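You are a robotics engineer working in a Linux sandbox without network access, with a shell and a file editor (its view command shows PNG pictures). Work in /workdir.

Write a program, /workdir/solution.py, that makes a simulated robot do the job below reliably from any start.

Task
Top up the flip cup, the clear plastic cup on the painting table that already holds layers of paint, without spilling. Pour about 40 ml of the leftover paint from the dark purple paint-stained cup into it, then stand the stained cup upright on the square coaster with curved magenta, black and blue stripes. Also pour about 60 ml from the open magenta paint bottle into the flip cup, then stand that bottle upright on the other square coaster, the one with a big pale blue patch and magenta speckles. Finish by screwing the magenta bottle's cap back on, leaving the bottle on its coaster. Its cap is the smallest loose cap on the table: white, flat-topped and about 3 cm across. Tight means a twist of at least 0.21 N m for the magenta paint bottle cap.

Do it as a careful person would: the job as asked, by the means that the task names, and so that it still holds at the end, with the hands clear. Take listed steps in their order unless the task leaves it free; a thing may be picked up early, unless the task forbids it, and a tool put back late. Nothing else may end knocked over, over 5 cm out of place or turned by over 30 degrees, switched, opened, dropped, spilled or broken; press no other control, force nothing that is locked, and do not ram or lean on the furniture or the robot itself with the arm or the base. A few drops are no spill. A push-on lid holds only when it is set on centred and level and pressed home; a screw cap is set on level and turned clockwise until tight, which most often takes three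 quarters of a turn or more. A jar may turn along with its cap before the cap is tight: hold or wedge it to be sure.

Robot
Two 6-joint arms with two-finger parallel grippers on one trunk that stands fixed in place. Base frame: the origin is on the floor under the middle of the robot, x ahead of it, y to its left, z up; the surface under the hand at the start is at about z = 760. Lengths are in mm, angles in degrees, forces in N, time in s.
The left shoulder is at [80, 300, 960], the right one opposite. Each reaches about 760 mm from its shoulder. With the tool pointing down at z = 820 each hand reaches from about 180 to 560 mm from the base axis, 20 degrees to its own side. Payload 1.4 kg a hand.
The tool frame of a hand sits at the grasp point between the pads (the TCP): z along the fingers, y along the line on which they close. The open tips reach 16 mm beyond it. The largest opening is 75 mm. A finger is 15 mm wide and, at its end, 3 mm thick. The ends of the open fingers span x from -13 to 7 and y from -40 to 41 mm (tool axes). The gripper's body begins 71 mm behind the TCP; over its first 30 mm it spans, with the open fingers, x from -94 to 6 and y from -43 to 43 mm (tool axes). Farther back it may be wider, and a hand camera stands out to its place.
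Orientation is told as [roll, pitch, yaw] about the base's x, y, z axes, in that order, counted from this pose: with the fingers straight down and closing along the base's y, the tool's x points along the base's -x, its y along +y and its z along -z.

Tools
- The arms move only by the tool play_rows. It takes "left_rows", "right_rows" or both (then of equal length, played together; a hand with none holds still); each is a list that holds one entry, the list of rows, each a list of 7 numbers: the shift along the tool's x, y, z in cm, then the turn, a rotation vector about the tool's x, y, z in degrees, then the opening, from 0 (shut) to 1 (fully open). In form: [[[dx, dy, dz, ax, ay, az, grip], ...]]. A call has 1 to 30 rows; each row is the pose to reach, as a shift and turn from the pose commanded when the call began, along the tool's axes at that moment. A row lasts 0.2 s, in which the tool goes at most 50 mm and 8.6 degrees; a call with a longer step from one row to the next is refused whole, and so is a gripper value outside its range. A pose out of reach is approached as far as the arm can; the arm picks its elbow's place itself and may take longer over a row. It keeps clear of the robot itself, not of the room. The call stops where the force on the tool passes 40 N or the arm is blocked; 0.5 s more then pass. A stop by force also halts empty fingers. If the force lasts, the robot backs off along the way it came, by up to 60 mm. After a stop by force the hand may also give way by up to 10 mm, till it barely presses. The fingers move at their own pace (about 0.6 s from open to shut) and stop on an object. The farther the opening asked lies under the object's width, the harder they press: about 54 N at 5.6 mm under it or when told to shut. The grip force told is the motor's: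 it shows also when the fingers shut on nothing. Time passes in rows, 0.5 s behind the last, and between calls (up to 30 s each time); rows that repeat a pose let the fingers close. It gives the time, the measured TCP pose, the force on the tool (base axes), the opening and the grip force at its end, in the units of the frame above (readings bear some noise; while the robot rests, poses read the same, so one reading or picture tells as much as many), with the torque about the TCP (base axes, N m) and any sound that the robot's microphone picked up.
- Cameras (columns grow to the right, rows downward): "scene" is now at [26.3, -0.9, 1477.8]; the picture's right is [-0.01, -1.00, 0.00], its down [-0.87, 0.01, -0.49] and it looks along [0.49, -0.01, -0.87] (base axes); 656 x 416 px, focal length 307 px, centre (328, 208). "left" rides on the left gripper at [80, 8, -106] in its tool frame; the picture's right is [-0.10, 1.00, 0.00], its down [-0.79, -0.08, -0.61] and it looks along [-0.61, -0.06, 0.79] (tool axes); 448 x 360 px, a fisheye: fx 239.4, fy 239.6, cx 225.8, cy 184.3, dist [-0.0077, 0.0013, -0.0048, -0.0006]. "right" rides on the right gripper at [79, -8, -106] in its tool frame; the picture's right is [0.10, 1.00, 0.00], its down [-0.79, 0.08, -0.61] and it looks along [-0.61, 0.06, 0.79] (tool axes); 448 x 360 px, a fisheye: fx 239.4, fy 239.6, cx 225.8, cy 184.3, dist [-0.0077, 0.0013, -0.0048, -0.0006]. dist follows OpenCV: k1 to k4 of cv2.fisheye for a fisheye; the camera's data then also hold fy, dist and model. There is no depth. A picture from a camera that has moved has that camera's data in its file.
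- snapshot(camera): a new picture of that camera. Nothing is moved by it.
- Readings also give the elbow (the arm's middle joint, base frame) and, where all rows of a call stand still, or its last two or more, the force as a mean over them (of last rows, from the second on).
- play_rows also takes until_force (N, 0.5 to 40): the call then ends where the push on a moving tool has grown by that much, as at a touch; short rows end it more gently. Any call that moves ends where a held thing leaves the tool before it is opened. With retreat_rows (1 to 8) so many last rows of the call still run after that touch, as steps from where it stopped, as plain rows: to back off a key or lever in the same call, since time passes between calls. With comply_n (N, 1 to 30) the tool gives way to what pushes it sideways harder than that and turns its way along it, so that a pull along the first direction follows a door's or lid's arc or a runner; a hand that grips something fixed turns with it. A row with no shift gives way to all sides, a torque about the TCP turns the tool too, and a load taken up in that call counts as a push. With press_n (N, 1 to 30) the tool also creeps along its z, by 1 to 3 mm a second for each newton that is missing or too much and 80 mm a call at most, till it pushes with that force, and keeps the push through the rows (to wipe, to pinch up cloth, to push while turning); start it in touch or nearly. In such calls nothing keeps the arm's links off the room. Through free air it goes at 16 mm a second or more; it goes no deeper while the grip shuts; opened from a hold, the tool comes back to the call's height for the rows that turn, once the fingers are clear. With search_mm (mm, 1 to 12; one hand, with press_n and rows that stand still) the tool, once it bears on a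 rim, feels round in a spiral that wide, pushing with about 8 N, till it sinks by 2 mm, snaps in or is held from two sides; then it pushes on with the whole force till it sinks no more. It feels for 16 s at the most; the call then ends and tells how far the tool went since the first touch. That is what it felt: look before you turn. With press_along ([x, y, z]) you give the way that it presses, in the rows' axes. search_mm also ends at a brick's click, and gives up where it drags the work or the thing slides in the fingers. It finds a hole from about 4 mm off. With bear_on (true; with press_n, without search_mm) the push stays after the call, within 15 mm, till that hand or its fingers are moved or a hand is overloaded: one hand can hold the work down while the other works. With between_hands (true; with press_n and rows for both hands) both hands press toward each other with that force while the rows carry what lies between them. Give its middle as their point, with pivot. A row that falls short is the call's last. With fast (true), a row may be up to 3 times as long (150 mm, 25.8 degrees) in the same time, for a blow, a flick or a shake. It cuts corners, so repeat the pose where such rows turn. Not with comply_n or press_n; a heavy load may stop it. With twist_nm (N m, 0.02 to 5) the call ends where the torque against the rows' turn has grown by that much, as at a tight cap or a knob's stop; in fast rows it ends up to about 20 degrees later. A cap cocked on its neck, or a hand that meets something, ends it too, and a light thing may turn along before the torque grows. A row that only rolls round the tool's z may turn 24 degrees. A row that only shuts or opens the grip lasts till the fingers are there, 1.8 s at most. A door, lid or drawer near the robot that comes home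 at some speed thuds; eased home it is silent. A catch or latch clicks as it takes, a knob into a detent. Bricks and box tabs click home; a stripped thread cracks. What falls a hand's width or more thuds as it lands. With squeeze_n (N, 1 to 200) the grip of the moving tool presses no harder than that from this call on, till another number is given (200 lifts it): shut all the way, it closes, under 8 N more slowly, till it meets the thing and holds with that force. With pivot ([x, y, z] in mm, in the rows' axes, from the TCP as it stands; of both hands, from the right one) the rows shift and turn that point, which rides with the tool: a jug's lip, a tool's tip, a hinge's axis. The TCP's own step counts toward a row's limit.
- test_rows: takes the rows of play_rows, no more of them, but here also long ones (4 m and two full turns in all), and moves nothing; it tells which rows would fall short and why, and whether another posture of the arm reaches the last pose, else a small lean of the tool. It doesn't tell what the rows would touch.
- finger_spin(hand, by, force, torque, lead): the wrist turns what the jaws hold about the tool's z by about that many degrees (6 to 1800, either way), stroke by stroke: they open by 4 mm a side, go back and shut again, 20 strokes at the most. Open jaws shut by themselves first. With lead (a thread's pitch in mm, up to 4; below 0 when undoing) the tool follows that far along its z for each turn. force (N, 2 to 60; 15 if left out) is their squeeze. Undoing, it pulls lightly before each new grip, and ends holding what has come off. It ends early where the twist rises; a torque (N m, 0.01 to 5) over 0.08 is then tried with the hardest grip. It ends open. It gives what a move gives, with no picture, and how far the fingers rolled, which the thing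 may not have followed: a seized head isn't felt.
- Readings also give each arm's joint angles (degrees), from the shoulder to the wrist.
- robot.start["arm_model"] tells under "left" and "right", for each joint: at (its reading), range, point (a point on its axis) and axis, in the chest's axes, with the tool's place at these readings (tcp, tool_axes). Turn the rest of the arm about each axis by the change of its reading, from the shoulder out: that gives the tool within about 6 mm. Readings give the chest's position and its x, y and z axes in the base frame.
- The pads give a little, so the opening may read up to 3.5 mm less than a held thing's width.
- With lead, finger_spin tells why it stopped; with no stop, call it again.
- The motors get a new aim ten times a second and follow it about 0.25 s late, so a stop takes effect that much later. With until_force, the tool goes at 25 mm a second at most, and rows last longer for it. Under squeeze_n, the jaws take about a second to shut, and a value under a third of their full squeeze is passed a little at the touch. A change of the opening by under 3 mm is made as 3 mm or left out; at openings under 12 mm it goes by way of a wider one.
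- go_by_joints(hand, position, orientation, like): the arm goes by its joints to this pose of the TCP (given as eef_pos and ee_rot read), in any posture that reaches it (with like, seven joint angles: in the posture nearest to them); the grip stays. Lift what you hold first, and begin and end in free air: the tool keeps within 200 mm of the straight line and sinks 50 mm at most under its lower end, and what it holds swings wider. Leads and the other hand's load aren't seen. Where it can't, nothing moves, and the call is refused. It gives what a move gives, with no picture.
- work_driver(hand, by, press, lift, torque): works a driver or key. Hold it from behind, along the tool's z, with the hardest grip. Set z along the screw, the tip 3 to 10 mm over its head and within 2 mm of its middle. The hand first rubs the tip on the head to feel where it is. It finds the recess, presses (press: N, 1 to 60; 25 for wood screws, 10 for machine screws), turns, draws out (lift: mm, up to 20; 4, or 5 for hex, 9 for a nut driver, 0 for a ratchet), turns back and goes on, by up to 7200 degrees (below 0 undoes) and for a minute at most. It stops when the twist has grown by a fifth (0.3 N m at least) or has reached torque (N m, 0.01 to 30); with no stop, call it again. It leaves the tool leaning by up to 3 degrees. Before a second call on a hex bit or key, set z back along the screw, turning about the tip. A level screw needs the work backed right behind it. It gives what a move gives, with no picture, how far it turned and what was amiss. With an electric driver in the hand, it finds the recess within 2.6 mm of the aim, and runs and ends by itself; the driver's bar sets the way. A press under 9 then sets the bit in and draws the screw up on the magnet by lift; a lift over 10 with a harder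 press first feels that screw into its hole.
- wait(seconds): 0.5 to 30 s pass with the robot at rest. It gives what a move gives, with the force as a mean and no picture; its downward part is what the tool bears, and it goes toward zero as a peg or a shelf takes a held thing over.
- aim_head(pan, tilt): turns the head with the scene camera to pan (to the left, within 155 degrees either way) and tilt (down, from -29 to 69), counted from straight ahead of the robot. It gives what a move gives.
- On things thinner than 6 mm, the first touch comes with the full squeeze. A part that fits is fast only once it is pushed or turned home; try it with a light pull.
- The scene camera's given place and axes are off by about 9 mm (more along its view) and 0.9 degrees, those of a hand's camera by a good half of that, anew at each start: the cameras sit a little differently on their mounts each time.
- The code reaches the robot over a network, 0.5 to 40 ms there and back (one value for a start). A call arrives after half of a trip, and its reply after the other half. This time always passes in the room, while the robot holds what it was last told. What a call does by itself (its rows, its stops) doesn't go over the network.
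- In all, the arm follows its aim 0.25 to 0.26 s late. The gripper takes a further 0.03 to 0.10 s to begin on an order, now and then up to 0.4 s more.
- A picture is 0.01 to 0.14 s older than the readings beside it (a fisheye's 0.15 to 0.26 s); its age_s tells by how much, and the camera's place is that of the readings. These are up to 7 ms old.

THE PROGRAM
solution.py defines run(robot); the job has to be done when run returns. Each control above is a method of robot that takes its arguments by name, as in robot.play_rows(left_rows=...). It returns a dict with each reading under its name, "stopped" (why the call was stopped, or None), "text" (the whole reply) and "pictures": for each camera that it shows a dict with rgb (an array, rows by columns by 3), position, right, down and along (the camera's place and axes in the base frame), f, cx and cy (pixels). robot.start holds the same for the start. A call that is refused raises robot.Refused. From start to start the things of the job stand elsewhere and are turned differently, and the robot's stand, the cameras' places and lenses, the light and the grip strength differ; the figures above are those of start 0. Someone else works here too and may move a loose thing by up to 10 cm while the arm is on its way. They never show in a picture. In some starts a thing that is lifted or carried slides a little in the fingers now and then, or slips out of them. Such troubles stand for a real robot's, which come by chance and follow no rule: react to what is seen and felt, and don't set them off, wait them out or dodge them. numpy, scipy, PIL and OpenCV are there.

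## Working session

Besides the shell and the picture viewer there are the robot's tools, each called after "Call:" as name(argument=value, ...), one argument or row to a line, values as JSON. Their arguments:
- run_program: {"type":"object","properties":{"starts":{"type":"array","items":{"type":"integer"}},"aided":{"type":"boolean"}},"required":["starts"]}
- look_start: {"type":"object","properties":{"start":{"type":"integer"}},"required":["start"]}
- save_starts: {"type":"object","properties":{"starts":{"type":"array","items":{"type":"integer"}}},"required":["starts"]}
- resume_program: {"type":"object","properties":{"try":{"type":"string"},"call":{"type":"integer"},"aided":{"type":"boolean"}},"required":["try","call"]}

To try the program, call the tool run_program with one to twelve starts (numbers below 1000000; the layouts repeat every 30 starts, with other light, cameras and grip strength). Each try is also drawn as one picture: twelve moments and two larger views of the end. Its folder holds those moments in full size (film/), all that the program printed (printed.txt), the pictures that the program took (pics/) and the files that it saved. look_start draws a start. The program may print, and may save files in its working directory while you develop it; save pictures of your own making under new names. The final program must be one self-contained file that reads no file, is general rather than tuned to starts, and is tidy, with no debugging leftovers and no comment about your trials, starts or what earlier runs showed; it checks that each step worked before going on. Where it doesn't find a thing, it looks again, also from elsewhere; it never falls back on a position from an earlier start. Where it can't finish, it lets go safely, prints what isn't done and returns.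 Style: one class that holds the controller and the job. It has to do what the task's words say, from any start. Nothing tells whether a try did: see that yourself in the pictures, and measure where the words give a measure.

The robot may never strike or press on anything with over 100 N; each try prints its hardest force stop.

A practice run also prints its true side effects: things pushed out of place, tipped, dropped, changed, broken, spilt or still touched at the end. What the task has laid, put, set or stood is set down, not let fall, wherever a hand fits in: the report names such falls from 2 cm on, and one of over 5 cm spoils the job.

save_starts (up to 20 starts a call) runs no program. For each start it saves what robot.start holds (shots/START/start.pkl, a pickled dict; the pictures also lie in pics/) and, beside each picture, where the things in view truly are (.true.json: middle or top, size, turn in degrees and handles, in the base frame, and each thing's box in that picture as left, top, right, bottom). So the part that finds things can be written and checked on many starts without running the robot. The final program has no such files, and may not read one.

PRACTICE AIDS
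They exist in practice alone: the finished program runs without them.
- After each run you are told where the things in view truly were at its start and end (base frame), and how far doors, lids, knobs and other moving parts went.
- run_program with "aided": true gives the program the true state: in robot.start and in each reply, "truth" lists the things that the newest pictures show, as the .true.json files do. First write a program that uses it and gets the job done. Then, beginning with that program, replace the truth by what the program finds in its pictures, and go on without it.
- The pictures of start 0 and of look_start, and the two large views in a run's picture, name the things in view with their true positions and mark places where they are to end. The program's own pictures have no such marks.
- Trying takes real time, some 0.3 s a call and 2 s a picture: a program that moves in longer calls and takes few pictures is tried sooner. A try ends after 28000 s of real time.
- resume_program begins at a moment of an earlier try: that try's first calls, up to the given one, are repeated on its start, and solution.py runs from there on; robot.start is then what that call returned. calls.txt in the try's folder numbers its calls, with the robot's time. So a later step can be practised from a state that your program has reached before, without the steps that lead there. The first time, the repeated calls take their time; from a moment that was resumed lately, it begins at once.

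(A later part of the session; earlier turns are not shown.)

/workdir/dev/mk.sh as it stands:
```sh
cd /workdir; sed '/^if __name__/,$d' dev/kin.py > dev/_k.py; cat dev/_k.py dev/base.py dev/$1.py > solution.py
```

```bash
cd /workdir && ls && wc -l src/* && cat src/mk.sh && cat src/1_geometry.py
```

```text
__pycache__
dev
pics
runs
shots
solution.py
src
start0
view
  276 src/1_geometry.py
  207 src/2_vision.py
  372 src/3_control.py
  329 src/4_job.py
   60 src/dbg.py
   19 src/dbg_survey.py
    1 src/mk.sh
 1264 total
cd /workdir/src; if [ "$1" = final ]; then cat [0-9]_*.py > ../solution.py; else cat [0-9]_*.py ${1:-dbg}.py > ../solution.py; fi; python3 -m py_compile ../solution.py
"""Top up the flip cup from the stained cup and the magenta bottle, then cap the bottle.

Lengths are in mm and angles in degrees.  The arms' readings are corrected by matching the
hand cameras' view of the table cloth against the scene camera's; things are found by
fitting their outlines to the pictures; the free hand watches the paint level in each pour.
"""
import itertools
import time
from types import SimpleNamespace

import cv2
import numpy as np
from scipy.spatial.transform import Rotation

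TABLE = 760.0
UP = np.array([0.0, 0.0, 1.0])
SIGN = {'left': 1, 'right': -1}
OTHER = {'left': 'right', 'right': 'left'}

# The arm: base turn, shoulder, elbow, wrist pitch, wrist yaw, wrist roll.
TOOL_DOWN = np.diag([-1.0, 1.0, -1.0])
UPPER_ARM, FOREARM, WRIST_LINK, ELBOW_ZERO = 264.0, 252.25, 73.9, 13.75
WRIST = np.array([-44.0, 0.0, -166.5])
JOINT_RANGE = np.array([[-148, 173], [-88, 118], [2, 175], [-88, 88], [2, 178], [-118, 118]])
JOINT_FRICTION = np.array([0.17, 0.66, 0.38, 0.27, 0.32, 0.3])
FINGERTIP = np.array([7.0, 38.6, 13.0])

# Calibration of one arm: joint offsets, their part that varies with posture, shift of the
# arm's base, shift and turn of the hand camera; and that of the scene camera.
OFFSET, DRIFT, SHIFT, MOUNT = slice(0, 6), slice(6, 12), slice(12, 15), slice(15, 21)
ARM_SPREAD = np.array([0.7, 0.8, 0.8, 3.5, 3.0, 3.0, 0.1, 0.12, 0.15, 0.25, 0.25, 0.25,
                       10, 10, 8, 4.5, 4.5, 4.5, 0.35, 0.35, 0.35])
SCENE_SPREAD = np.array([4.5, 4.5, 7.0, 0.5, 0.5, 0.5])
PART = {'scene': slice(0, 6), 'left': slice(6, 27), 'right': slice(27, 48)}

# Round things as (height, radius) pairs.
CUP_SHAPE = np.array([(0, 28), (63, 37.7), (80, 39.5), (119, 44), (122.5, 46)])
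BOTTLE_SHAPE = np.array([(0, 28.5), (127, 28.5), (156, 12.5), (170, 12.5)])
CAP_SHAPE = np.array([(0, 15.7), (17, 15.7)])
COASTER_SHAPE = np.array([(0, 62), (7, 62)])
SHAPES = {'cup': CUP_SHAPE, 'flip cup': CUP_SHAPE, 'bottle': BOTTLE_SHAPE, 'cap': CAP_SHAPE,
          'striped coaster': COASTER_SHAPE, 'pale coaster': COASTER_SHAPE}

# The coasters' faces in 1 cm cells, from pale blue (0) over grey or black (2) to magenta (9).
PATTERNS = {
    'striped coaster': ('2353241111', '4443154344', '5320023320', '1123332000', '1478775201',
                        '2678888423', '2323588524', '1123258624', '0455427854', '2411425775'),
    'pale coaster': ('1137886564', '0013674674', '0101344784', '1100245686', '1000122367',
                     '2000001136', '4000100025', '3000000025', '1210000025', '2431101212')}

GOOD_MATCH = {'cup': 0.52, 'flip cup': 0.3, 'bottle': 0.48, 'cap': 0.48,
              'striped coaster': 0.8, 'pale coaster': 0.8}
WORKSPACE = np.array([500.0, 20.0, TABLE]), (290, 420)

HAND_SPHERES = 27
POUR_GAP = 20
POUR_TILTS = (48, 65, 82, 96, 108)
CUP_WALL = 0.7
LEVELS = np.arange(40, 115, 0.2)

# How each thing is taken: pitch and roll of the tool, azimuths to choose from, the TCP's way
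# in as (back, up) from the thing's foot, the opening, the squeeze, and the width it must have.
GRASPS = {
    'cup': SimpleNamespace(pitch=42, roll=180, azimuths=range(-135, -20, 8), opening=1.0,
                           way=((70, 135), (70, 37), (1, 35)), squeeze=25, widths=(56, 71)),
    'bottle': SimpleNamespace(pitch=12, roll=0, azimuths=range(-45, 85, 8), opening=1.0,
                              way=((90, 108), (0, 105)), squeeze=30, widths=(50, 61)),
    'cap': SimpleNamespace(pitch=65, roll=0, azimuths=range(-70, 115, 8), opening=0.75,
                           way=((4, 100), (4, 46), (4, 21)), squeeze=25, widths=(26, 35))}


def turn(vector):
    """Rotation matrix of a rotation vector."""
    return cv2.Rodrigues(np.radians(np.asarray(vector, float)))[0]


def turn_vector(matrix):
    return Rotation.from_matrix(matrix).as_rotvec(degrees=True)


def turn_onto(a, b):
    """The least rotation that takes direction a to direction b."""
    axis = np.cross(a, b)
    sine = np.linalg.norm(axis)
    return turn(axis / max(sine, 1e-9) * np.degrees(np.arctan2(sine, a @ b)))


def heading(azimuth):
    return np.array([np.cos(np.radians(azimuth)), np.sin(np.radians(azimuth)), 0.0])


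def attitude(azimuth, pitch, roll=0):
    """Tool axes for fingers that point along an azimuth, pitched down from the horizontal."""
    return turn([0, 0, azimuth]) @ turn([0, pitch - 90, 0]) @ TOOL_DOWN @ turn([0, 0, roll])


def skeleton(side, q):
    """The arm's joint centres from shoulder to wrist, and the tool's place and axes."""
    sign = SIGN[side]
    base = turn([0, 0, -sign * q[0]])
    upper = 90 - q[1]
    fore = upper - q[2] + ELBOW_ZERO
    pitch = q[3] + ELBOW_ZERO - fore
    slopes = np.radians([0, upper, fore, -pitch])
    links = np.c_[np.cos(slopes), np.zeros(4), np.sin(slopes)]
    links *= np.array([20, UPPER_ARM, FOREARM, WRIST_LINK])[:, None]
    joints = [60, 300 * sign, 960] + np.cumsum(links, 0) @ base.T
    axes = (base @ turn([0, pitch - 90, 0]) @ TOOL_DOWN
            @ turn([-sign * (q[4] - 90), 0, 0]) @ turn([0, 0, -sign * q[5]]))
    return joints, joints[3] - axes @ WRIST, axes


def forward(side, q):
    return skeleton(side, q)[1:]


def inverse(side, place, axes):
    """Joint angles for a tool pose; beyond reach the elbow angle falls below its range."""
    sign = SIGN[side]
    wrist = place + axes @ WRIST - [60, 300 * sign, 960]
    azimuth = np.degrees(np.arctan2(wrist[1], wrist[0]))
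    local = turn([0, 0, -azimuth]) @ axes
    z = local[:, 2]
    pitch = np.arctan2(-z[2], z[0])
    x = np.array([-np.sin(pitch), 0, -np.cos(pitch)])
    y = np.array([z[1] * x[2], z[2] * x[0] - z[0] * x[2], -z[1] * x[0]])
    roll = np.arctan2(local[:, 0] @ y, local[:, 0] @ x)
    out = np.hypot(wrist[0], wrist[1]) - 20 - WRIST_LINK * np.cos(pitch)
    high = wrist[2] + WRIST_LINK * np.sin(pitch)
    cosine = (out ** 2 + high ** 2 - UPPER_ARM ** 2 - FOREARM ** 2) / (2 * UPPER_ARM * FOREARM)
    bend = np.arccos(max(cosine, -1)) if cosine < 1 else 1 - cosine
    upper = np.arctan2(high, out) + np.arctan2(FOREARM * np.sin(bend),
                                               UPPER_ARM + FOREARM * np.cos(bend))
    q = np.degrees([0, -upper, bend, pitch + upper - bend,
                    sign * np.arcsin(np.clip(z[1], -1, 1)), -sign * roll])
    return q + [-sign * azimuth, 90, ELBOW_ZERO, -ELBOW_ZERO, 90, 0]


def joint_margin(q):
    """Least angle that is left to a joint's stop or to the stretched elbow."""
    q = np.atleast_2d(q)
    return min((q - JOINT_RANGE[:, 0]).min(), (JOINT_RANGE[:, 1] - q).min(),
               (q[:, 2].min() - ELBOW_ZERO - 14) / 2)


def straight(start, end):
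    """Closely spaced poses on the straight way from one pose to another."""
    shift, rotation = end[0] - start[0], turn_vector(start[1].T @ end[1])
    count = int(max(np.linalg.norm(shift) / 15, np.linalg.norm(rotation) / 4)) + 1
    return [(start[0] + shift * k / count, start[1] @ turn(rotation * k / count))
            for k in range(1, count + 1)]


def to_pixels(view, rays):
    """Pixels of directions given in the camera's axes."""
    if view.lens is None:
        return rays[..., :2] / np.maximum(rays[..., 2:], 1e-3) * view.focal + view.centre
    radius = np.maximum(np.hypot(rays[..., 0], rays[..., 1]), 1e-9)
    angle = np.minimum(np.arctan2(radius, rays[..., 2]), 1.5)
    scale = angle * np.polyval(view.lens, angle ** 2) / radius
    return rays[..., :2] * scale[..., None] * view.focal + view.centre


def project(view, points):
    return to_pixels(view, (points - view.place) @ view.axes)


def to_rays(view, pixels):
    """Directions of pixels, in the camera's axes."""
    flat = (pixels - view.centre) / view.focal
    if view.lens is None:
        return np.concatenate([flat, np.ones_like(flat[..., :1])], -1)
    radius = np.maximum(np.linalg.norm(flat, axis=-1, keepdims=True), 1e-9)
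    angle = radius
    for _ in range(4):
        angle = radius / np.polyval(view.lens, angle ** 2)
    return np.concatenate([flat * np.sin(angle) / radius, np.cos(angle)], -1)


def on_table(view, pixels):
    rays = to_rays(view, pixels) @ view.axes.T
    return view.place + rays * (TABLE - view.place[2]) / np.minimum(rays[..., 2:], -1e-3)


def sample(image, pixels, smoothing=cv2.INTER_LINEAR):
    """Values of an image at an array of pixels; zero outside."""
    grid = np.clip(pixels, -9, 999).astype(np.float32).reshape(-1, 2)
    padded = np.zeros((-(-len(grid) // 512) * 512, 2), np.float32)
    padded[:len(grid)] = grid
    values = cv2.remap(image, padded.reshape(-1, 512, 2), None, smoothing)
    return values.reshape(len(padded), -1)[:len(grid)].reshape(pixels.shape[:-1] + image.shape[2:])


def hide(mask, view, points):
    """Clear the part of a mask that a convex body covers."""
    points = points[(points - view.place) @ view.axes[:, 2] > 5]
    if len(points) > 2:
        hull = cv2.convexHull(np.clip(project(view, points), -999, 1999).astype(np.int32))
        cv2.fillConvexPoly(mask, hull, 0)


def blur(image, sigma):
    return cv2.GaussianBlur(image, (0, 0), sigma)


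def texture(rgb):
    """Band-passed half-size picture that does not depend on exposure."""
    small = cv2.resize(rgb, None, fx=0.5, fy=0.5, interpolation=cv2.INTER_AREA)
    small = np.log(small.astype(np.float32) + 20)
    return blur(small, 0.7) - blur(small, 4)


def match_cloth(view, scene, search, half=9):
    """Pairs of pixels that show the same spot of the table in a hand's and the scene view."""
    height, width = view.rgb.shape[:2]
    grid = np.dstack(np.meshgrid(np.arange(width), np.arange(height))).astype(float)
    spots = on_table(view, grid)
    pixels = project(scene, spots)
    usable = (sample(scene.cloth, pixels) > 0.5) & (view.open > 0.5)
    usable &= np.linalg.norm(spots - view.place, axis=-1) < 7 * (view.place[2] - TABLE)
    seen = texture(view.rgb)
    expected = texture(sample(scene.rgb, pixels, cv2.INTER_CUBIC))
    expected = cv2.copyMakeBorder(expected, *[search] * 4, cv2.BORDER_CONSTANT, value=0)
    pairs = []
    for y, x in itertools.product(range(half, height // 2 - half, half - 1),
                                  range(half, width // 2 - half, half - 1)):
        patch = seen[y - half:y + half + 1, x - half:x + half + 1]
        if usable[2 * (y - half):2 * (y + half), 2 * (x - half):2 * (x + half)].mean() < 0.7:
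            continue
        around = expected[y - half:y + half + 1 + 2 * search, x - half:x + half + 1 + 2 * search]
        likeness = cv2.matchTemplate(around, patch, cv2.TM_CCOEFF_NORMED)
        _, best, _, (i, j) = cv2.minMaxLoc(likeness)
        if best < 0.6 or patch.std() < 0.015 or not (0 < i < 2 * search and 0 < j < 2 * search):
            continue
        n = likeness[j - 1:j + 2, i - 1:i + 2].astype(float)
        mixed = (n[0, 2] + n[2, 0] - n[0, 0] - n[2, 2]) / 4
        bend = np.array([[2 * best - n[1, 0] - n[1, 2], mixed],
                         [mixed, 2 * best - n[0, 1] - n[2, 1]]])
        if np.linalg.eigvalsh(bend)[0] > 0.015:
            peak = np.linalg.solve(bend, [n[1, 2] - n[1, 0], n[2, 1] - n[0, 1]]) / 2
            pairs.append([x, y, *(peak + [x + i - search, y + j - search])])
    pairs = 2 * np.reshape(pairs, (-1, 4)) + 0.5
    return pairs[:, :2], project(scene, on_table(view, pairs[:, 2:]))


def arm_spheres(side, joints, place, axes, width):
    """Spheres (centre, radius) that cover the hand, its camera and the arm."""
    half = width / 2
    hand = [(x, sign * (half + y), z, radius) for sign in (-1, 1) for x, y, z, radius in (
        (-3, 1, 7, 8), (-6, 3, -14, 11), (-28, 2, -18, 8), (-6, 10, -44, 14),
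        (-42, 8, -42, 13), (-76, 5, -56, 11))]
    hand += [(x, y, -86, 17) for x in (-78, -44, -10) for y in (-28, 0, 28)]
    hand += [(-44, 0, z, 35) for z in (-122, -152, -180)]
    hand += [(28, 0, -100, 9), (52, 0, -103, 9), (80, 8 * SIGN[side], -106, 22)]
    hand = np.array(hand, float)
    hand[:, :3] = place + hand[:, :3] @ axes.T
    links = [np.c_[np.linspace(joints[k], joints[k + 1], count), np.full(count, radius)]
             for k, count, radius in ((0, 4, 48), (1, 7, 42), (2, 3, 38))]
    return np.vstack([hand] + links)


def skin(shape):
    """Points all over a round thing, in its own axes."""
    heights = np.unique(np.r_[shape[:, 0], np.arange(0, shape[-1, 0], 16)])
    ring = np.array([heading(azimuth) for azimuth in range(0, 360, 24)])
    return np.vstack([ring * np.interp(z, *shape.T) + z * UP for z in heights])


def distance_to(shape, points):
    """Distance of points from an upright round thing at the origin; negative inside."""
    radius = np.maximum(np.interp(points[..., 2] - 8, *shape.T),
                        np.interp(points[..., 2] + 8, *shape.T))
    aside, above = np.hypot(points[..., 0], points[..., 1]) - radius, points[..., 2] - shape[-1, 0]
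    return (np.hypot(np.maximum(aside, 0), np.maximum(above, 0))
            + np.minimum(np.maximum(aside, above), 0))
```

```bash
cd /workdir && cat src/2_vision.py
```

```text
def edge_field(view, sigma):
    """Strength and doubled direction of the colour edges in a view."""
    if sigma not in view.edges:
        image = np.log(view.rgb.astype(np.float32) + 25)
        grey = image.mean(-1, keepdims=True)
        image = blur(grey + 1.5 * blur(image - grey, 0.6), 0.6 * sigma)
        dx, dy = (cv2.Sobel(image, cv2.CV_32F, a, 1 - a, scale=0.125) for a in (1, 0))
        field = np.dstack([(dx * dx - dy * dy).sum(-1), 2 * (dx * dy).sum(-1)])
        energy = np.linalg.norm(field, axis=-1, keepdims=True)
        floor = 1.5 * np.median(energy)
        if sigma < 1:
            field = field / (energy + floor) ** 0.75 / (8 * floor) ** 0.25
        else:
            field = field / (energy + floor)
        view.edges[sigma] = blur(field, 0.8 * sigma)
    return view.edges[sigma]


def outline(shape, eyes):
    """Points, directions and weights of a round thing's outline as seen from several places."""
    height = shape[-1, 0]
    reach = np.hypot(eyes[:, :1], eyes[:, 1:2])
    levels = (np.arange(12) + 0.5) / 12 * height if height > 30 else np.array([5.0, 11.0])
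    radii = np.interp(levels, *shape.T)
    slopes = (np.interp(levels + 2, *shape.T) - np.interp(levels - 2, *shape.T)) / 4
    cosines = (radii + slopes * (eyes[:, 2:] - levels)) / reach
    sides = np.arccos(np.clip(cosines, -1, 1))
    rim = np.linspace(-np.pi, np.pi, 24 if shape[-1, 1] > 15 else 8, endpoint=False)
    foot = np.linspace(-1.1, 1.1, 7)
    rings = np.r_[rim, foot]
    angles = np.c_[sides, -sides, np.tile(rings, (len(eyes), 1))]
    angles += np.arctan2(eyes[:, 1:2], eyes[:, :1])
    outward = np.dstack([np.cos(angles), np.sin(angles), np.zeros_like(angles)])
    radii = np.r_[radii, radii, np.full(len(rim), shape[-1, 1]), np.full(len(foot), shape[0, 1])]
    levels = np.r_[levels, levels, np.full(len(rim), height), np.zeros(len(foot))]
    points = outward * radii[:, None] + levels[:, None] * UP
    directions = outward[..., [1, 0, 2]] * [-1, 1, 0]
    count = 2 * len(slopes)
    directions[:, :count] = outward[:, :count] * np.r_[slopes, slopes][:, None] + UP
    seen = np.abs(cosines) < 0.93
    weights = np.c_[seen, seen, (eyes[:, 2:] > height) | (np.abs(rim) < 1.3),
                    np.repeat(seen[:, :1], len(foot), 1)]
    return points, directions, weights


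def paint_map(view, name):
    """How much each pixel has the colour of the bottle or of the stained cup."""
    red, green, blue = np.moveaxis(blur(view.rgb.astype(np.float32), 0.8), -1, 0)
    total = red + green + blue + 30
    if name == 'bottle':
        tint = np.minimum(np.minimum(red - green, 2 * (red - blue)), 3 * (blue - green)) / total
        return np.clip(tint * 12 - 0.6, 0, 1)
    dark = np.clip((0.55 - green / np.percentile(green, 70)) * 5, 0, 1)
    return dark * np.clip((blue - red) / total * 10 + 0.6, 0, 1)


def likeness(name, view, feet, axes, mask, sigma):
    """Match and visible share of a round thing at each of many poses in one view."""
    shape = SHAPES[name]
    eyes = np.einsum('ni,nij->nj', view.place - feet, axes)

    def pixels_of(local):
        return project(view, feet[:, None] + local @ axes.transpose(0, 2, 1))

    points, directions, weights = outline(shape, eyes)
    pixels = pixels_of(points)
    x, y = np.moveaxis(pixels_of(points + directions) - pixels, -1, 0)
    normals = np.dstack([y * y - x * x, -2 * x * y]) / (x * x + y * y + 1e-9)[..., None]
    visible = weights * sample(mask, pixels)
    match = ((sample(edge_field(view, sigma), pixels) * normals).sum(-1) * visible).sum(1)
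    match /= visible.sum(1) + 4
    share = visible.sum(1) / weights.sum(1)
    if name == 'cap':
        ring = np.array([heading(azimuth) for azimuth in range(0, 360, 20)])
        grey = np.log(blur(view.rgb.mean(-1, dtype=np.float32), 0.6) + 10)
        middle, inner, outer = (sample(grey, pixels_of(ring[None] * radius + shape[-1, 0] * UP))
                                for radius in (7, 12.5, 18.5))
        side = sample(grey, pixels_of(points[:, -7:] + 8 * UP))
        top = middle.mean(1, keepdims=True)
        uneven = np.c_[middle, inner].std(1, keepdims=True)
        step = (inner - outer) / (0.03 + 2 * uneven)
        step = np.maximum(np.tanh(step), 0.4 * np.tanh(-step)).mean(1)
        shaded = np.tanh((top - side) / (0.06 + 2 * uneven)).mean(1)
        match = np.sqrt(np.maximum(match, 0) * step * (0.6 + 0.4 * shaded))
    elif name != 'flip cup':
        across = eyes[:, None, [1, 0, 2]] * [-1, 1, 0] / np.hypot(eyes[:, :1], eyes[:, 1:2])[..., None]
        levels = np.linspace(0.1, 0.9, 6)[:, None] * shape[-1, 0]
        radii = np.interp(levels, *shape.T)
        painted = paint_map(view, name)
        inside, outside = (
            pixels_of(np.concatenate([across * offset + levels * UP for offset in offsets], 1))
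            for offsets in ((-0.7 * radii, 0 * radii, 0.7 * radii), (-radii - 14, radii + 14)))
        inside, outside = ((sample(painted * mask, at).sum(1)) / (sample(mask, at).sum(1) + 1)
                           for at in (inside, outside))
        match = 0.6 * match + 0.4 * (inside - 0.6 * outside)
    return match, share


def joint_likeness(name, views, masks, feet, axes, sigma):
    """The match over all views, each counted by how much of the thing it shows."""
    total, weight = 0, 0
    for view, mask in zip(views, masks):
        match, share = likeness(name, view, feet, axes, mask, sigma)
        share = np.clip(2 * share - 0.4, 0, 1)
        total, weight = total + match * share, weight + share
    return total / np.maximum(weight, 0.7)


def upright(count):
    return np.broadcast_to(np.eye(3), (count, 3, 3))


def grid_around(centre, reach, step):
    x, y = (np.arange(-r, r + step / 2, step) for r in np.broadcast_to(reach, 2))
    return centre + np.dstack([*np.meshgrid(x, y, indexing='ij'), np.zeros((len(x), len(y)))])


def search_round(name, views, masks, centre, reach, taken=()):
    """Best foot point of an upright round thing near a centre, and its match."""
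    feet = grid_around(centre, reach, 3 if name == 'cap' else 5).reshape(-1, 3)
    for foot, radius in taken:
        free = np.linalg.norm((feet - foot)[:, :2], axis=1) > radius
        feet = feet[free] if free.any() else feet
    match = np.concatenate([joint_likeness(name, views, masks, part, upright(len(part)), 1.6)
                            for part in np.array_split(feet, len(feet) // 3000 + 1)])
    results = []
    for _ in range(3):
        foot = feet[match.argmax()]
        match[np.linalg.norm(feet - foot, axis=1) < 20] = -1
        for step, sigma in ((1.5, 1.0), (0.7, 0.7), (0.25, 0.7)):
            near = grid_around(foot, 3 * step, step).reshape(-1, 3)
            foot = near[joint_likeness(name, views, masks, near, upright(len(near)), sigma).argmax()]
        results.append((foot, joint_likeness(name, views, masks, foot[None], upright(1), 1.0)[0]))
    return max(results, key=lambda result: result[1])


def search_coaster(name, views, masks, centre, reach):
    """Best middle of a coaster near a centre by its pattern of magenta, and its match."""
    step, half = 3, 24
    spots = grid_around(centre, np.add(reach, step * half), step)
    total, weight = 0, 1e-3
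    for view, mask in zip(views, masks):
        redness = blur(view.rgb[..., 0].astype(np.float32) - view.rgb[..., 1], 1)
        pixels = project(view, spots + COASTER_SHAPE[-1, 0] * UP)
        values, visible = sample(redness, pixels), sample(mask, pixels)
        if visible.max() > 0.5:
            total = total + (values - np.median(values[visible > 0.5])) * visible
            weight = weight + visible
    if np.isscalar(total):
        return centre, 0.0
    top_view = blur((total / weight).astype(np.float32), 0.8)
    pattern = np.pad(np.array([list(row) for row in PATTERNS[name]], np.float32) - 2, 1)
    cells = grid_around(np.zeros(3), step * half, step)
    match = np.max([
        cv2.matchTemplate(top_view, sample(pattern, (cells @ turn([0, 0, yaw]))[..., 1::-1] / 9.8 + 5.5),
                          cv2.TM_CCOEFF_NORMED) for yaw in range(0, 360, 6)], 0)
    match *= cv2.blur((weight > 0.5).astype(np.float32), (33, 33))[half:-half, half:-half] > 0.5
    row, column = np.unravel_index(match.argmax(), match.shape)
    return spots[row + half, column + half], float(match.max())


def fit_pose(name, views, masks, pivot, foot, axes, spread):
    """Best pose of a round thing near a guess; spread gives shifts and turns about a pivot."""
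    random = np.random.default_rng(0)
    mean, scatter = np.zeros(6), np.eye(6)
    for sigma in (3.0, 3.0, 1.6, 1.6, 1.0, 1.0, 0.7, 0.7, 0.7):
        trials = random.multivariate_normal(mean, scatter, 500)
        trials[0] = mean
        changes = trials @ spread
        rotations = Rotation.from_rotvec(changes[:, 3:], degrees=True).as_matrix()
        feet = pivot + changes[:, :3] + rotations @ (foot - pivot)
        match = joint_likeness(name, views, masks, feet, rotations @ axes, sigma)
        best = trials[np.argsort(0.004 * (trials ** 2).sum(1) - match)[:40]]
        mean, scatter = best.mean(0), 1.5 * np.cov(best.T) + 1e-4 * np.eye(6)
    feet, axes = feet[:1], rotations[:1] @ axes
    return feet[0], axes[0], joint_likeness(name, views, masks, feet, axes, 1.0)[0]


def volume_below(level):
    """Millilitres that the flip cup holds up to a height."""
    heights = np.linspace(0, level, 200)
    return np.pi * np.mean((np.interp(heights, *CUP_SHAPE.T) - CUP_WALL) ** 2) * level / 1000


def far_wall(view, foot):
    """Pixels of the flip cup's far inner wall by height and angle, and which of them show."""
    away = np.degrees(np.arctan2(*(foot - view.place)[1::-1]))
    ring = np.array([heading(away + angle) for angle in np.linspace(-55, 55, 45)])
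    radii = np.interp(LEVELS, *CUP_SHAPE.T) - CUP_WALL
    points = radii[:, None, None] * ring + LEVELS[:, None, None] * UP
    rays = view.place - foot - points
    at_rim = points + rays * (CUP_SHAPE[-1, 0] - points[..., 2:]) / rays[..., 2:]
    return project(view, foot + points), np.hypot(at_rim[..., 0], at_rim[..., 1]) < 41


def paint_level(view, wall, lowest, highest):
    """Height at which the far wall changes from paint to bare plastic, and its contrast."""
    pixels, showing = wall
    grey = np.log(sample(view.rgb[..., :2].mean(-1, dtype=np.float32), pixels) + 30)
    step = 8
    contrast = np.zeros_like(grey)
    contrast[step:-step] = (grey[2 * step:] - grey[:-2 * step]) * showing[:-2 * step]
    contrast = blur(contrast, 1.5).sum(1) / (showing.sum(1) + 6)
    contrast[(LEVELS < lowest) | (LEVELS > highest)] = 0
    return LEVELS[contrast.argmax()], contrast.max()
```

```bash
cd /workdir && cat src/3_control.py
```

```text
class PaintJob:
    """The controller of both arms, and the job."""

    def __init__(self, robot):
        self.robot = robot
        self.reading = dict(robot.start)
        self.calibration = np.zeros(48)
        self.covariance = np.diag(np.r_[SCENE_SPREAD, ARM_SPREAD, ARM_SPREAD] ** 2)
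        self.scene = None
        self.things = {}
        self.arms = {}
        for side in SIGN:
            place, axes = self.read_pose(side)
            camera = self.make_view(side, robot.start['pictures'][side])
            self.arms[side] = SimpleNamespace(
                aim=(place, axes), lag=np.zeros(6), grip=1.0, held=None,
                seen_at=self.joints(side), mount=(axes.T @ (camera.place - place),
                                                  axes.T @ camera.axes))

    # ---- Readings and calibration ----

    def call(self, tool, **arguments):
        reply = getattr(self.robot, tool)(**arguments)
        self.reading.update(reply)
        return reply

    def read_pose(self, side):
        axes = Rotation.from_euler('xyz', self.reading[side + '_ee_rot'], degrees=True)
        return np.array(self.reading[side + '_eef_pos'], float), axes.as_matrix() @ TOOL_DOWN

    def joints(self, side):
        return inverse(side, *self.read_pose(side))

    def width(self, side):
        return self.reading[side + '_gripper_width']

    def true_skeleton(self, side, q, calibration=None):
        errors = (self.calibration if calibration is None else calibration)[PART[side]]
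        joints, place, axes = skeleton(side, q + errors[OFFSET] + errors[DRIFT])
        return joints + errors[SHIFT], place + errors[SHIFT], axes

    def pose(self, side):
        """Where the tool truly is."""
        return self.true_skeleton(side, self.joints(side))[1:]

    def joints_for(self, side, pose):
        """The joint readings at which the tool truly has this pose."""
        errors = self.calibration[PART[side]]
        return inverse(side, pose[0] - errors[SHIFT], pose[1]) - errors[OFFSET] - errors[DRIFT]

    def mount(self, side, calibration):
        error = calibration[PART[side]][MOUNT]
        place, axes = self.arms[side].mount
        return place + error[:3], turn(error[3:]) @ axes

    def place_camera(self, view, calibration):
        """Set a view's place and axes according to a calibration."""
        if view.camera == 'scene':
            error = calibration[PART['scene']]
            view.place, view.axes = view.told[0] + error[:3], turn(error[3:]) @ view.told[1]
        else:
            _, place, axes = self.true_skeleton(view.camera, view.joints, calibration)
            shift, rotation = self.mount(view.camera, calibration)
            view.place, view.axes = place + axes @ shift, axes @ rotation

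    def refine(self, misfit, start, tolerance):
        """Calibration and covariance that weigh pixel misfits against what is known so far."""
        root = np.linalg.cholesky(self.covariance)
        state = np.linalg.solve(root, start - self.calibration)
        for _ in range(4):
            calibration = self.calibration + root @ state
            error = misfit(calibration)
            slope = np.array([misfit(calibration + 1e-3 * step) - error for step in root.T]) * 1e3
            weight = 1 / (tolerance * np.sqrt(1 + (error ** 2).sum(1, keepdims=True) / tolerance ** 2))
            slope = (slope * weight).reshape(len(state), -1)
            information = slope @ slope.T + np.eye(len(state))
            state -= np.linalg.solve(information, slope @ (error * weight).ravel() + state)
        return self.calibration + root @ state, root @ np.linalg.inv(information) @ root.T

    def register(self, view):
        """Update the calibration from the cloth in a hand's view; tell whether it was found."""
        arm, scene = self.arms[view.camera], self.scene
        drift = np.arange(48)[PART[view.camera]][DRIFT]
        kept = np.exp(-np.linalg.norm(view.joints - arm.seen_at) / 40 - 0.02)
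        arm.seen_at = view.joints
        self.calibration[drift] *= kept
        self.covariance[drift] *= kept
        self.covariance[:, drift] *= kept
        self.covariance[drift, drift] += (1 - kept ** 2) * ARM_SPREAD[DRIFT] ** 2

        def misfit(calibration):
            self.place_camera(view, calibration)
            self.place_camera(scene, calibration)
            return project(view, on_table(scene, there)) - here

        rough = self.covariance.diagonal()[PART[view.camera]][OFFSET].max() > 2
        result, found = (self.calibration, self.covariance), False
        for search, tolerance in ((24, 4), (8, 2), (4, 1)) if rough else ((7, 2), (4, 1)):
            self.place_camera(view, result[0])
            self.place_camera(scene, result[0])
            here, there = match_cloth(view, scene, search)
            if len(here) < 10:
                break
            if search > 10:
                error = misfit(result[0])
                alike = np.linalg.norm(error[:, None] - error, axis=-1) < 9
                here, there = (pixels[alike[alike.sum(1).argmax()]] for pixels in (here, there))
            result = self.refine(misfit, result[0], tolerance)
        else:
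            fitting = np.linalg.norm(misfit(result[0]), axis=1) < 1.6
            view.support = fitting.sum(), len(fitting)
            found = fitting.sum() >= max(10, 0.45 * len(fitting))
        if found:
            self.calibration, self.covariance = result
        self.place_camera(view, self.calibration)
        self.place_camera(scene, self.calibration)
        return found

    def calibrate_mount(self, side, views):
        """Fix the camera's place on the hand from the open fingertips, dark in all views."""
        bright = np.sort([view.rgb.mean(-1, dtype=np.float32) for view in views], 0)[-1]
        limit = 0.45 * (np.percentile(bright[170:260, 100:350], 10)
                        + np.percentile(bright[130:200, 100:350], 60))
        dark = cv2.resize(bright[120:250], None, fx=4, fy=4, interpolation=cv2.INTER_CUBIC) < limit
        labels = cv2.connectedComponents(dark.astype(np.uint8))[1]
        points = FINGERTIP * [[1, -1, 1], [1, 1, 1]]

        def tips(calibration):
            place, axes = self.mount(side, calibration)
            return to_pixels(views[0], (points - place) @ axes)

        seen = []
        for (column, _), outward in zip(tips(self.calibration), (-1, 1)):
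            rows, columns = np.nonzero(labels == labels[4 * 110, int(4 * (column + 18 * outward))])
            top = rows.min()
            seen.append([(columns[rows < top + 16].mean() - 1.5) / 4, (top - 2) / 4 + 120])
        if np.abs(tips(self.calibration) - seen).max() < 20:
            self.calibration, self.covariance = self.refine(
                lambda calibration: tips(calibration) - seen, self.calibration, 0.8)

    # ---- Pictures ----

    def make_view(self, camera, picture):
        left, _, right = np.linalg.svd(np.c_[picture['right'], picture['down'], picture['along']])
        told = np.array(picture['position'], float), left @ right
        fisheye = picture.get('model') == 'fisheye'
        return SimpleNamespace(
            camera=camera, rgb=np.ascontiguousarray(picture['rgb']), told=told,
            place=told[0], axes=told[1], joints=self.joints(camera) if camera in SIGN else None,
            focal=np.array([picture['f'], picture.get('fy', picture['f'])]),
            centre=np.array([picture['cx'], picture['cy']]) - 0.5,
            edges={}, lens=np.r_[picture['dist'][::-1], 1] if fisheye else None)

    def snapshot(self, camera):
        view = self.make_view(camera, self.call('snapshot', camera=camera)['pictures'][camera])
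        self.place_camera(view, self.calibration)
        return view

    def look(self, camera):
        """A calibrated view, with the parts that the robot itself hides marked."""
        self.call('wait', seconds=0.5)
        view = self.snapshot(camera)
        view.open = self.open_part(view)
        if camera in SIGN:
            view.registered = self.register(view)
        return view

    def open_part(self, view):
        """Mask that is 1 where the robot is not in the way."""
        mask = np.ones(view.rgb.shape[:2], np.uint8)

        ball = np.array([heading(azimuth) for azimuth in range(0, 360, 30)]) @ view.axes.T
        for side in SIGN:
            place, axes = self.pose(side)
            if side != view.camera:
                for sphere in self.spheres(side, self.joints(side), with_load=False):
                    hide(mask, view, sphere[:3] + ball * (sphere[3] + 6))
                continue
            half = self.width(side) / 2
            for sign in (-1, 1):
                finger = [(7, half - 1, 17), (7, half + 4, 17), (-9, half - 1, 16),
                          (-94, half - 1, -62), (7, half - 1, -64), (7, half + 24, -52)]
                hide(mask, view, place + (np.array(finger) * [1, sign, 1]) @ axes.T)
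            body = itertools.product((-94, 8), np.linspace(-45, 45, 5), (-100, -62))
            hide(mask, view, place + np.array(list(body)) @ axes.T)
        if view.lens is not None:
            lit = np.zeros_like(mask)
            mask &= cv2.circle(lit, tuple(view.centre.astype(int).tolist()), 245, 1, -1)
        return mask.astype(np.float32)

    # ---- Motion ----

    def send(self, side, poses, **options):
        """Play commanded poses, one a row; return the reason if the robot stopped early."""
        arm = self.arms[side]
        for first in range(0, len(poses), 30):
            part, (place, axes) = poses[first:first + 30], arm.aim
            rows = [np.r_[axes.T @ (p - place) / 10, turn_vector(axes.T @ a), arm.grip].tolist()
                    for p, a in part]
            reply = self.call('play_rows', **{side + '_rows': [rows]}, **options)
            arm.aim = part[-1]
            trouble = reply['stopped'] or ('out of reach' in reply['text'] and 'out of reach')
            if trouble:
                arm.aim, arm.lag = self.read_pose(side), np.zeros(6)
                return trouble
        return None

    def follow(self, side, path, pace=1.0, **options):
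        """Go through joint readings, keeping the present sag and allowing for joint friction."""
        arm = self.arms[side]
        path = np.vstack([self.joints(side), *path])
        poses = [forward(side, q) for q in path]
        steps = [max(np.linalg.norm(b[0] - a[0]) / 30,
                     np.linalg.norm(turn_vector(a[1].T @ b[1])) / 5, 1e-6)
                 for a, b in zip(poses, poses[1:])]
        along = np.r_[0, np.cumsum(steps)] / pace
        count = int(along[-1] * 1.1) + 1
        speeds = np.minimum(np.minimum(np.arange(count), np.arange(count)[::-1]) + 1, 3.0)
        while along[-1] * speeds.max() > speeds.sum():
            speeds = np.insert(speeds, len(speeds) // 2, 3.0)
        stations = np.cumsum(speeds) / speeds.sum() * along[-1]
        last = path[0]
        sag = inverse(side, *arm.aim) - last - JOINT_FRICTION * arm.lag
        commands = []
        for q in np.array([np.interp(stations, along, joint) for joint in path.T]).T:
            arm.lag = np.clip(arm.lag + (q - last) / 0.1, -1, 1)
            last = q
            commands.append(forward(side, np.clip(q + sag + JOINT_FRICTION * arm.lag,
                                                  JOINT_RANGE[:, 0] + 0.3, JOINT_RANGE[:, 1] - 0.3)))
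        return self.send(side, commands, **options)

    def glide(self, side, pose, pace=0.4, **options):
        """Move the tool along a straight line."""
        path = [self.joints_for(side, step) for step in straight(self.pose(side), pose)]
        return self.follow(side, path, pace, **options)

    def settle(self, side, pose, tolerance=1.2):
        """Work off what sag and friction have left of the way to a pose."""
        for _ in range(4):
            place, axes = self.pose(side)
            if max(np.linalg.norm(place - pose[0]),
                   2 * np.linalg.norm(turn_vector(axes.T @ pose[1]))) < tolerance:
                break
            if self.glide(side, pose):
                break

    def set_grip(self, side, opening, **options):
        arm = self.arms[side]
        arm.grip = opening
        self.send(side, [arm.aim] * (6 if opening == 0 else 3), **options)

    # ---- Planning ----

    def spheres(self, side, q, with_load=True, width=None):
        joints, place, axes = self.true_skeleton(side, q)
        spheres = arm_spheres(side, joints, place, axes, width or self.width(side))
        held = self.arms[side].held
        if held and with_load:
            points = place + (held.foot + held.skin @ held.axes.T) @ axes.T
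            spheres = np.vstack([spheres, np.c_[points, np.zeros(len(points))]])
        return spheres

    def clearance(self, side, path, ignore=(), other=None, width=None):
        """Least gap to the things, the table, the far clutter and the other arm at each step."""
        if other is None:
            other = self.spheres(OTHER[side], self.joints(OTHER[side]))
        spheres = np.array([self.spheres(side, q, width=width) for q in path])
        points, radii = spheres[..., :3], spheres[..., 3]
        gaps = [points[..., 2] - TABLE + 14]
        gaps += [distance_to(SHAPES[name], points - foot) + (14 if name in PATTERNS else 0)
                 for name, foot in self.things.items() if name not in ignore]
        if 'flip cup' in self.things:
            edge = max(self.things['flip cup'][0] + 60, 640)
            gaps += [np.maximum(edge + depth - points[..., 0], points[..., 2] - TABLE - height)
                     for depth, height in ((0, 85), (150, 300))]
        if len(other):
            squares = ((points ** 2).sum(-1)[..., None] + (other[:, :3] ** 2).sum(1)
                       - 2 * points @ other[:, :3].T)
            gaps.append((np.sqrt(np.abs(squares)) - other[:, 3]).min(-1) - 12)
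        return (np.min(gaps, 0) - radii).min(1)

    def merit(self, side, poses, enough=35, **options):
        """How well a set of poses keeps off obstacles and joint stops; below 0 if it does not."""
        path = [self.joints_for(side, pose) for pose in poses]
        margin = joint_margin(path) - 2
        if margin < 0:
            return margin - 100
        gap = self.clearance(side, path, **options).min()
        return gap if gap < 0 else np.sqrt(min(gap / enough, 1) * min(margin / 12, 1))

    def swing(self, side, start, end):
        """Joint readings from one pose to another, by the joints; a held thing stays upright."""
        first, last = self.joints_for(side, start), self.joints_for(side, end)
        path = np.linspace(first, last, int(np.abs(last - first).max() / 3) + 2)[1:]
        held = self.arms[side].held
        if held is None or held.name == 'cap':
            return list(path)
        leans = np.linspace(start[1] @ held.axes[:, 2], end[1] @ held.axes[:, 2], len(path) + 1)[1:]
        poses = [self.true_skeleton(side, q)[1:] for q in path]
        return [self.joints_for(side, (place, turn_onto(axes @ held.axes[:, 2], lean) @ axes))
                for (place, axes), lean in zip(poses, leans)]

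    def route(self, side, goal, ignore=()):
        """The shortest of several ways to a pose that is reachable and clear, or None."""
        start = self.pose(side)
        ends = self.clearance(side, [self.joints(side), self.joints_for(side, goal)], ignore)
        routes = []
        detours = [None] if self.arms[side].held else [None, self.home(side)]
        detours += [((start[0] + goal[0]) / 2 * [1, 1, 0] + [x, y * SIGN[side], 1040],
                     start[1] @ turn(turn_vector(start[1].T @ goal[1]) / 2))
                    for x, y in ((0, 0), (-80, 0), (0, 120), (60, 60))]
        for rise, drop, via in itertools.product((0, 50, 110, 180), (0, 50, 110, 180), detours):
            high, over = (start[0] + rise * UP, start[1]), (goal[0] + drop * UP, goal[1])
            stations = [high, over] if via is None else [high, via, over]
            length = sum(np.linalg.norm(a[0] - b[0]) for a, b in zip(stations, stations[1:]))
            routes.append((length + rise + drop + 100 * len(stations), len(routes), stations))
        best, most = None, -np.inf
        for _, _, stations in sorted(routes):
            if joint_margin([self.joints_for(side, pose) for pose in stations]) < 0.5:
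                continue
            path = [self.joints_for(side, pose) for pose in straight(start, stations[0])]
            for a, b in zip(stations, stations[1:]):
                path += self.swing(side, a, b)
            path += [self.joints_for(side, pose) for pose in straight(stations[-1], goal)]
            if joint_margin(path) < 0.5:
                continue
            moved = np.abs(np.array(path)[:, None] - [path[0], path[-1]]).max(-1)
            wanted = np.minimum((ends - 3 + moved * 1.5).min(1), 30)
            spare = (self.clearance(side, path, ignore) - wanted).min()
            if spare > most:
                best, most = path, spare
            if spare >= 0:
                break
        return best if most > -18 else None

    def travel(self, side, goal, ignore=()):
        path = self.route(side, goal, ignore)
        if path is None:
            raise RuntimeError(f'the {side} hand has no clear way')
        trouble = self.follow(side, path, 0.6 if self.arms[side].held else 1.0)
        if trouble:
            raise RuntimeError(f'the {side} hand was stopped: {trouble}')

    @staticmethod
    def home(side):
        return np.array([340.0, 340.0 * SIGN[side], 1015.0]), attitude(0, 72)

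    def calibrate(self):
        """Take the scene picture that all others refer to, and let each hand see the table."""
        for side in SIGN:
            place, axes = self.pose(side)
            self.glide(side, (place + 100 * UP, axes), 1.0)
            self.travel(side, self.home(side))
        self.call('aim_head', pan=0, tilt=55)
        self.scene = self.look('scene')
        self.scene.cloth = self.scene.open
        views = []
        for side, sign in SIGN.items():
            own = [self.look(side)]
            for x, y, azimuth, pitch in ((370, 170, 10, 75), (520, 190, 5, 60), (420, 130, 70, 66)):
                self.travel(side, (np.array([x, y * sign, 1000.0]), attitude(-azimuth * sign, pitch)))
                own.append(self.look(side))
            self.travel(side, self.home(side))
            if sum(view.registered for view in own) < 2:
                raise RuntimeError(f'the {side} camera does not recognise the table')
            self.calibrate_mount(side, own)
            views += [view for view in own if view.registered]
        scene = PART['scene']
        gain = self.covariance[:, scene] @ np.linalg.inv(self.covariance[scene, scene])
        self.covariance -= 0.9999 * gain @ self.covariance[scene]
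        return [view for view in views if self.register(view)]
```

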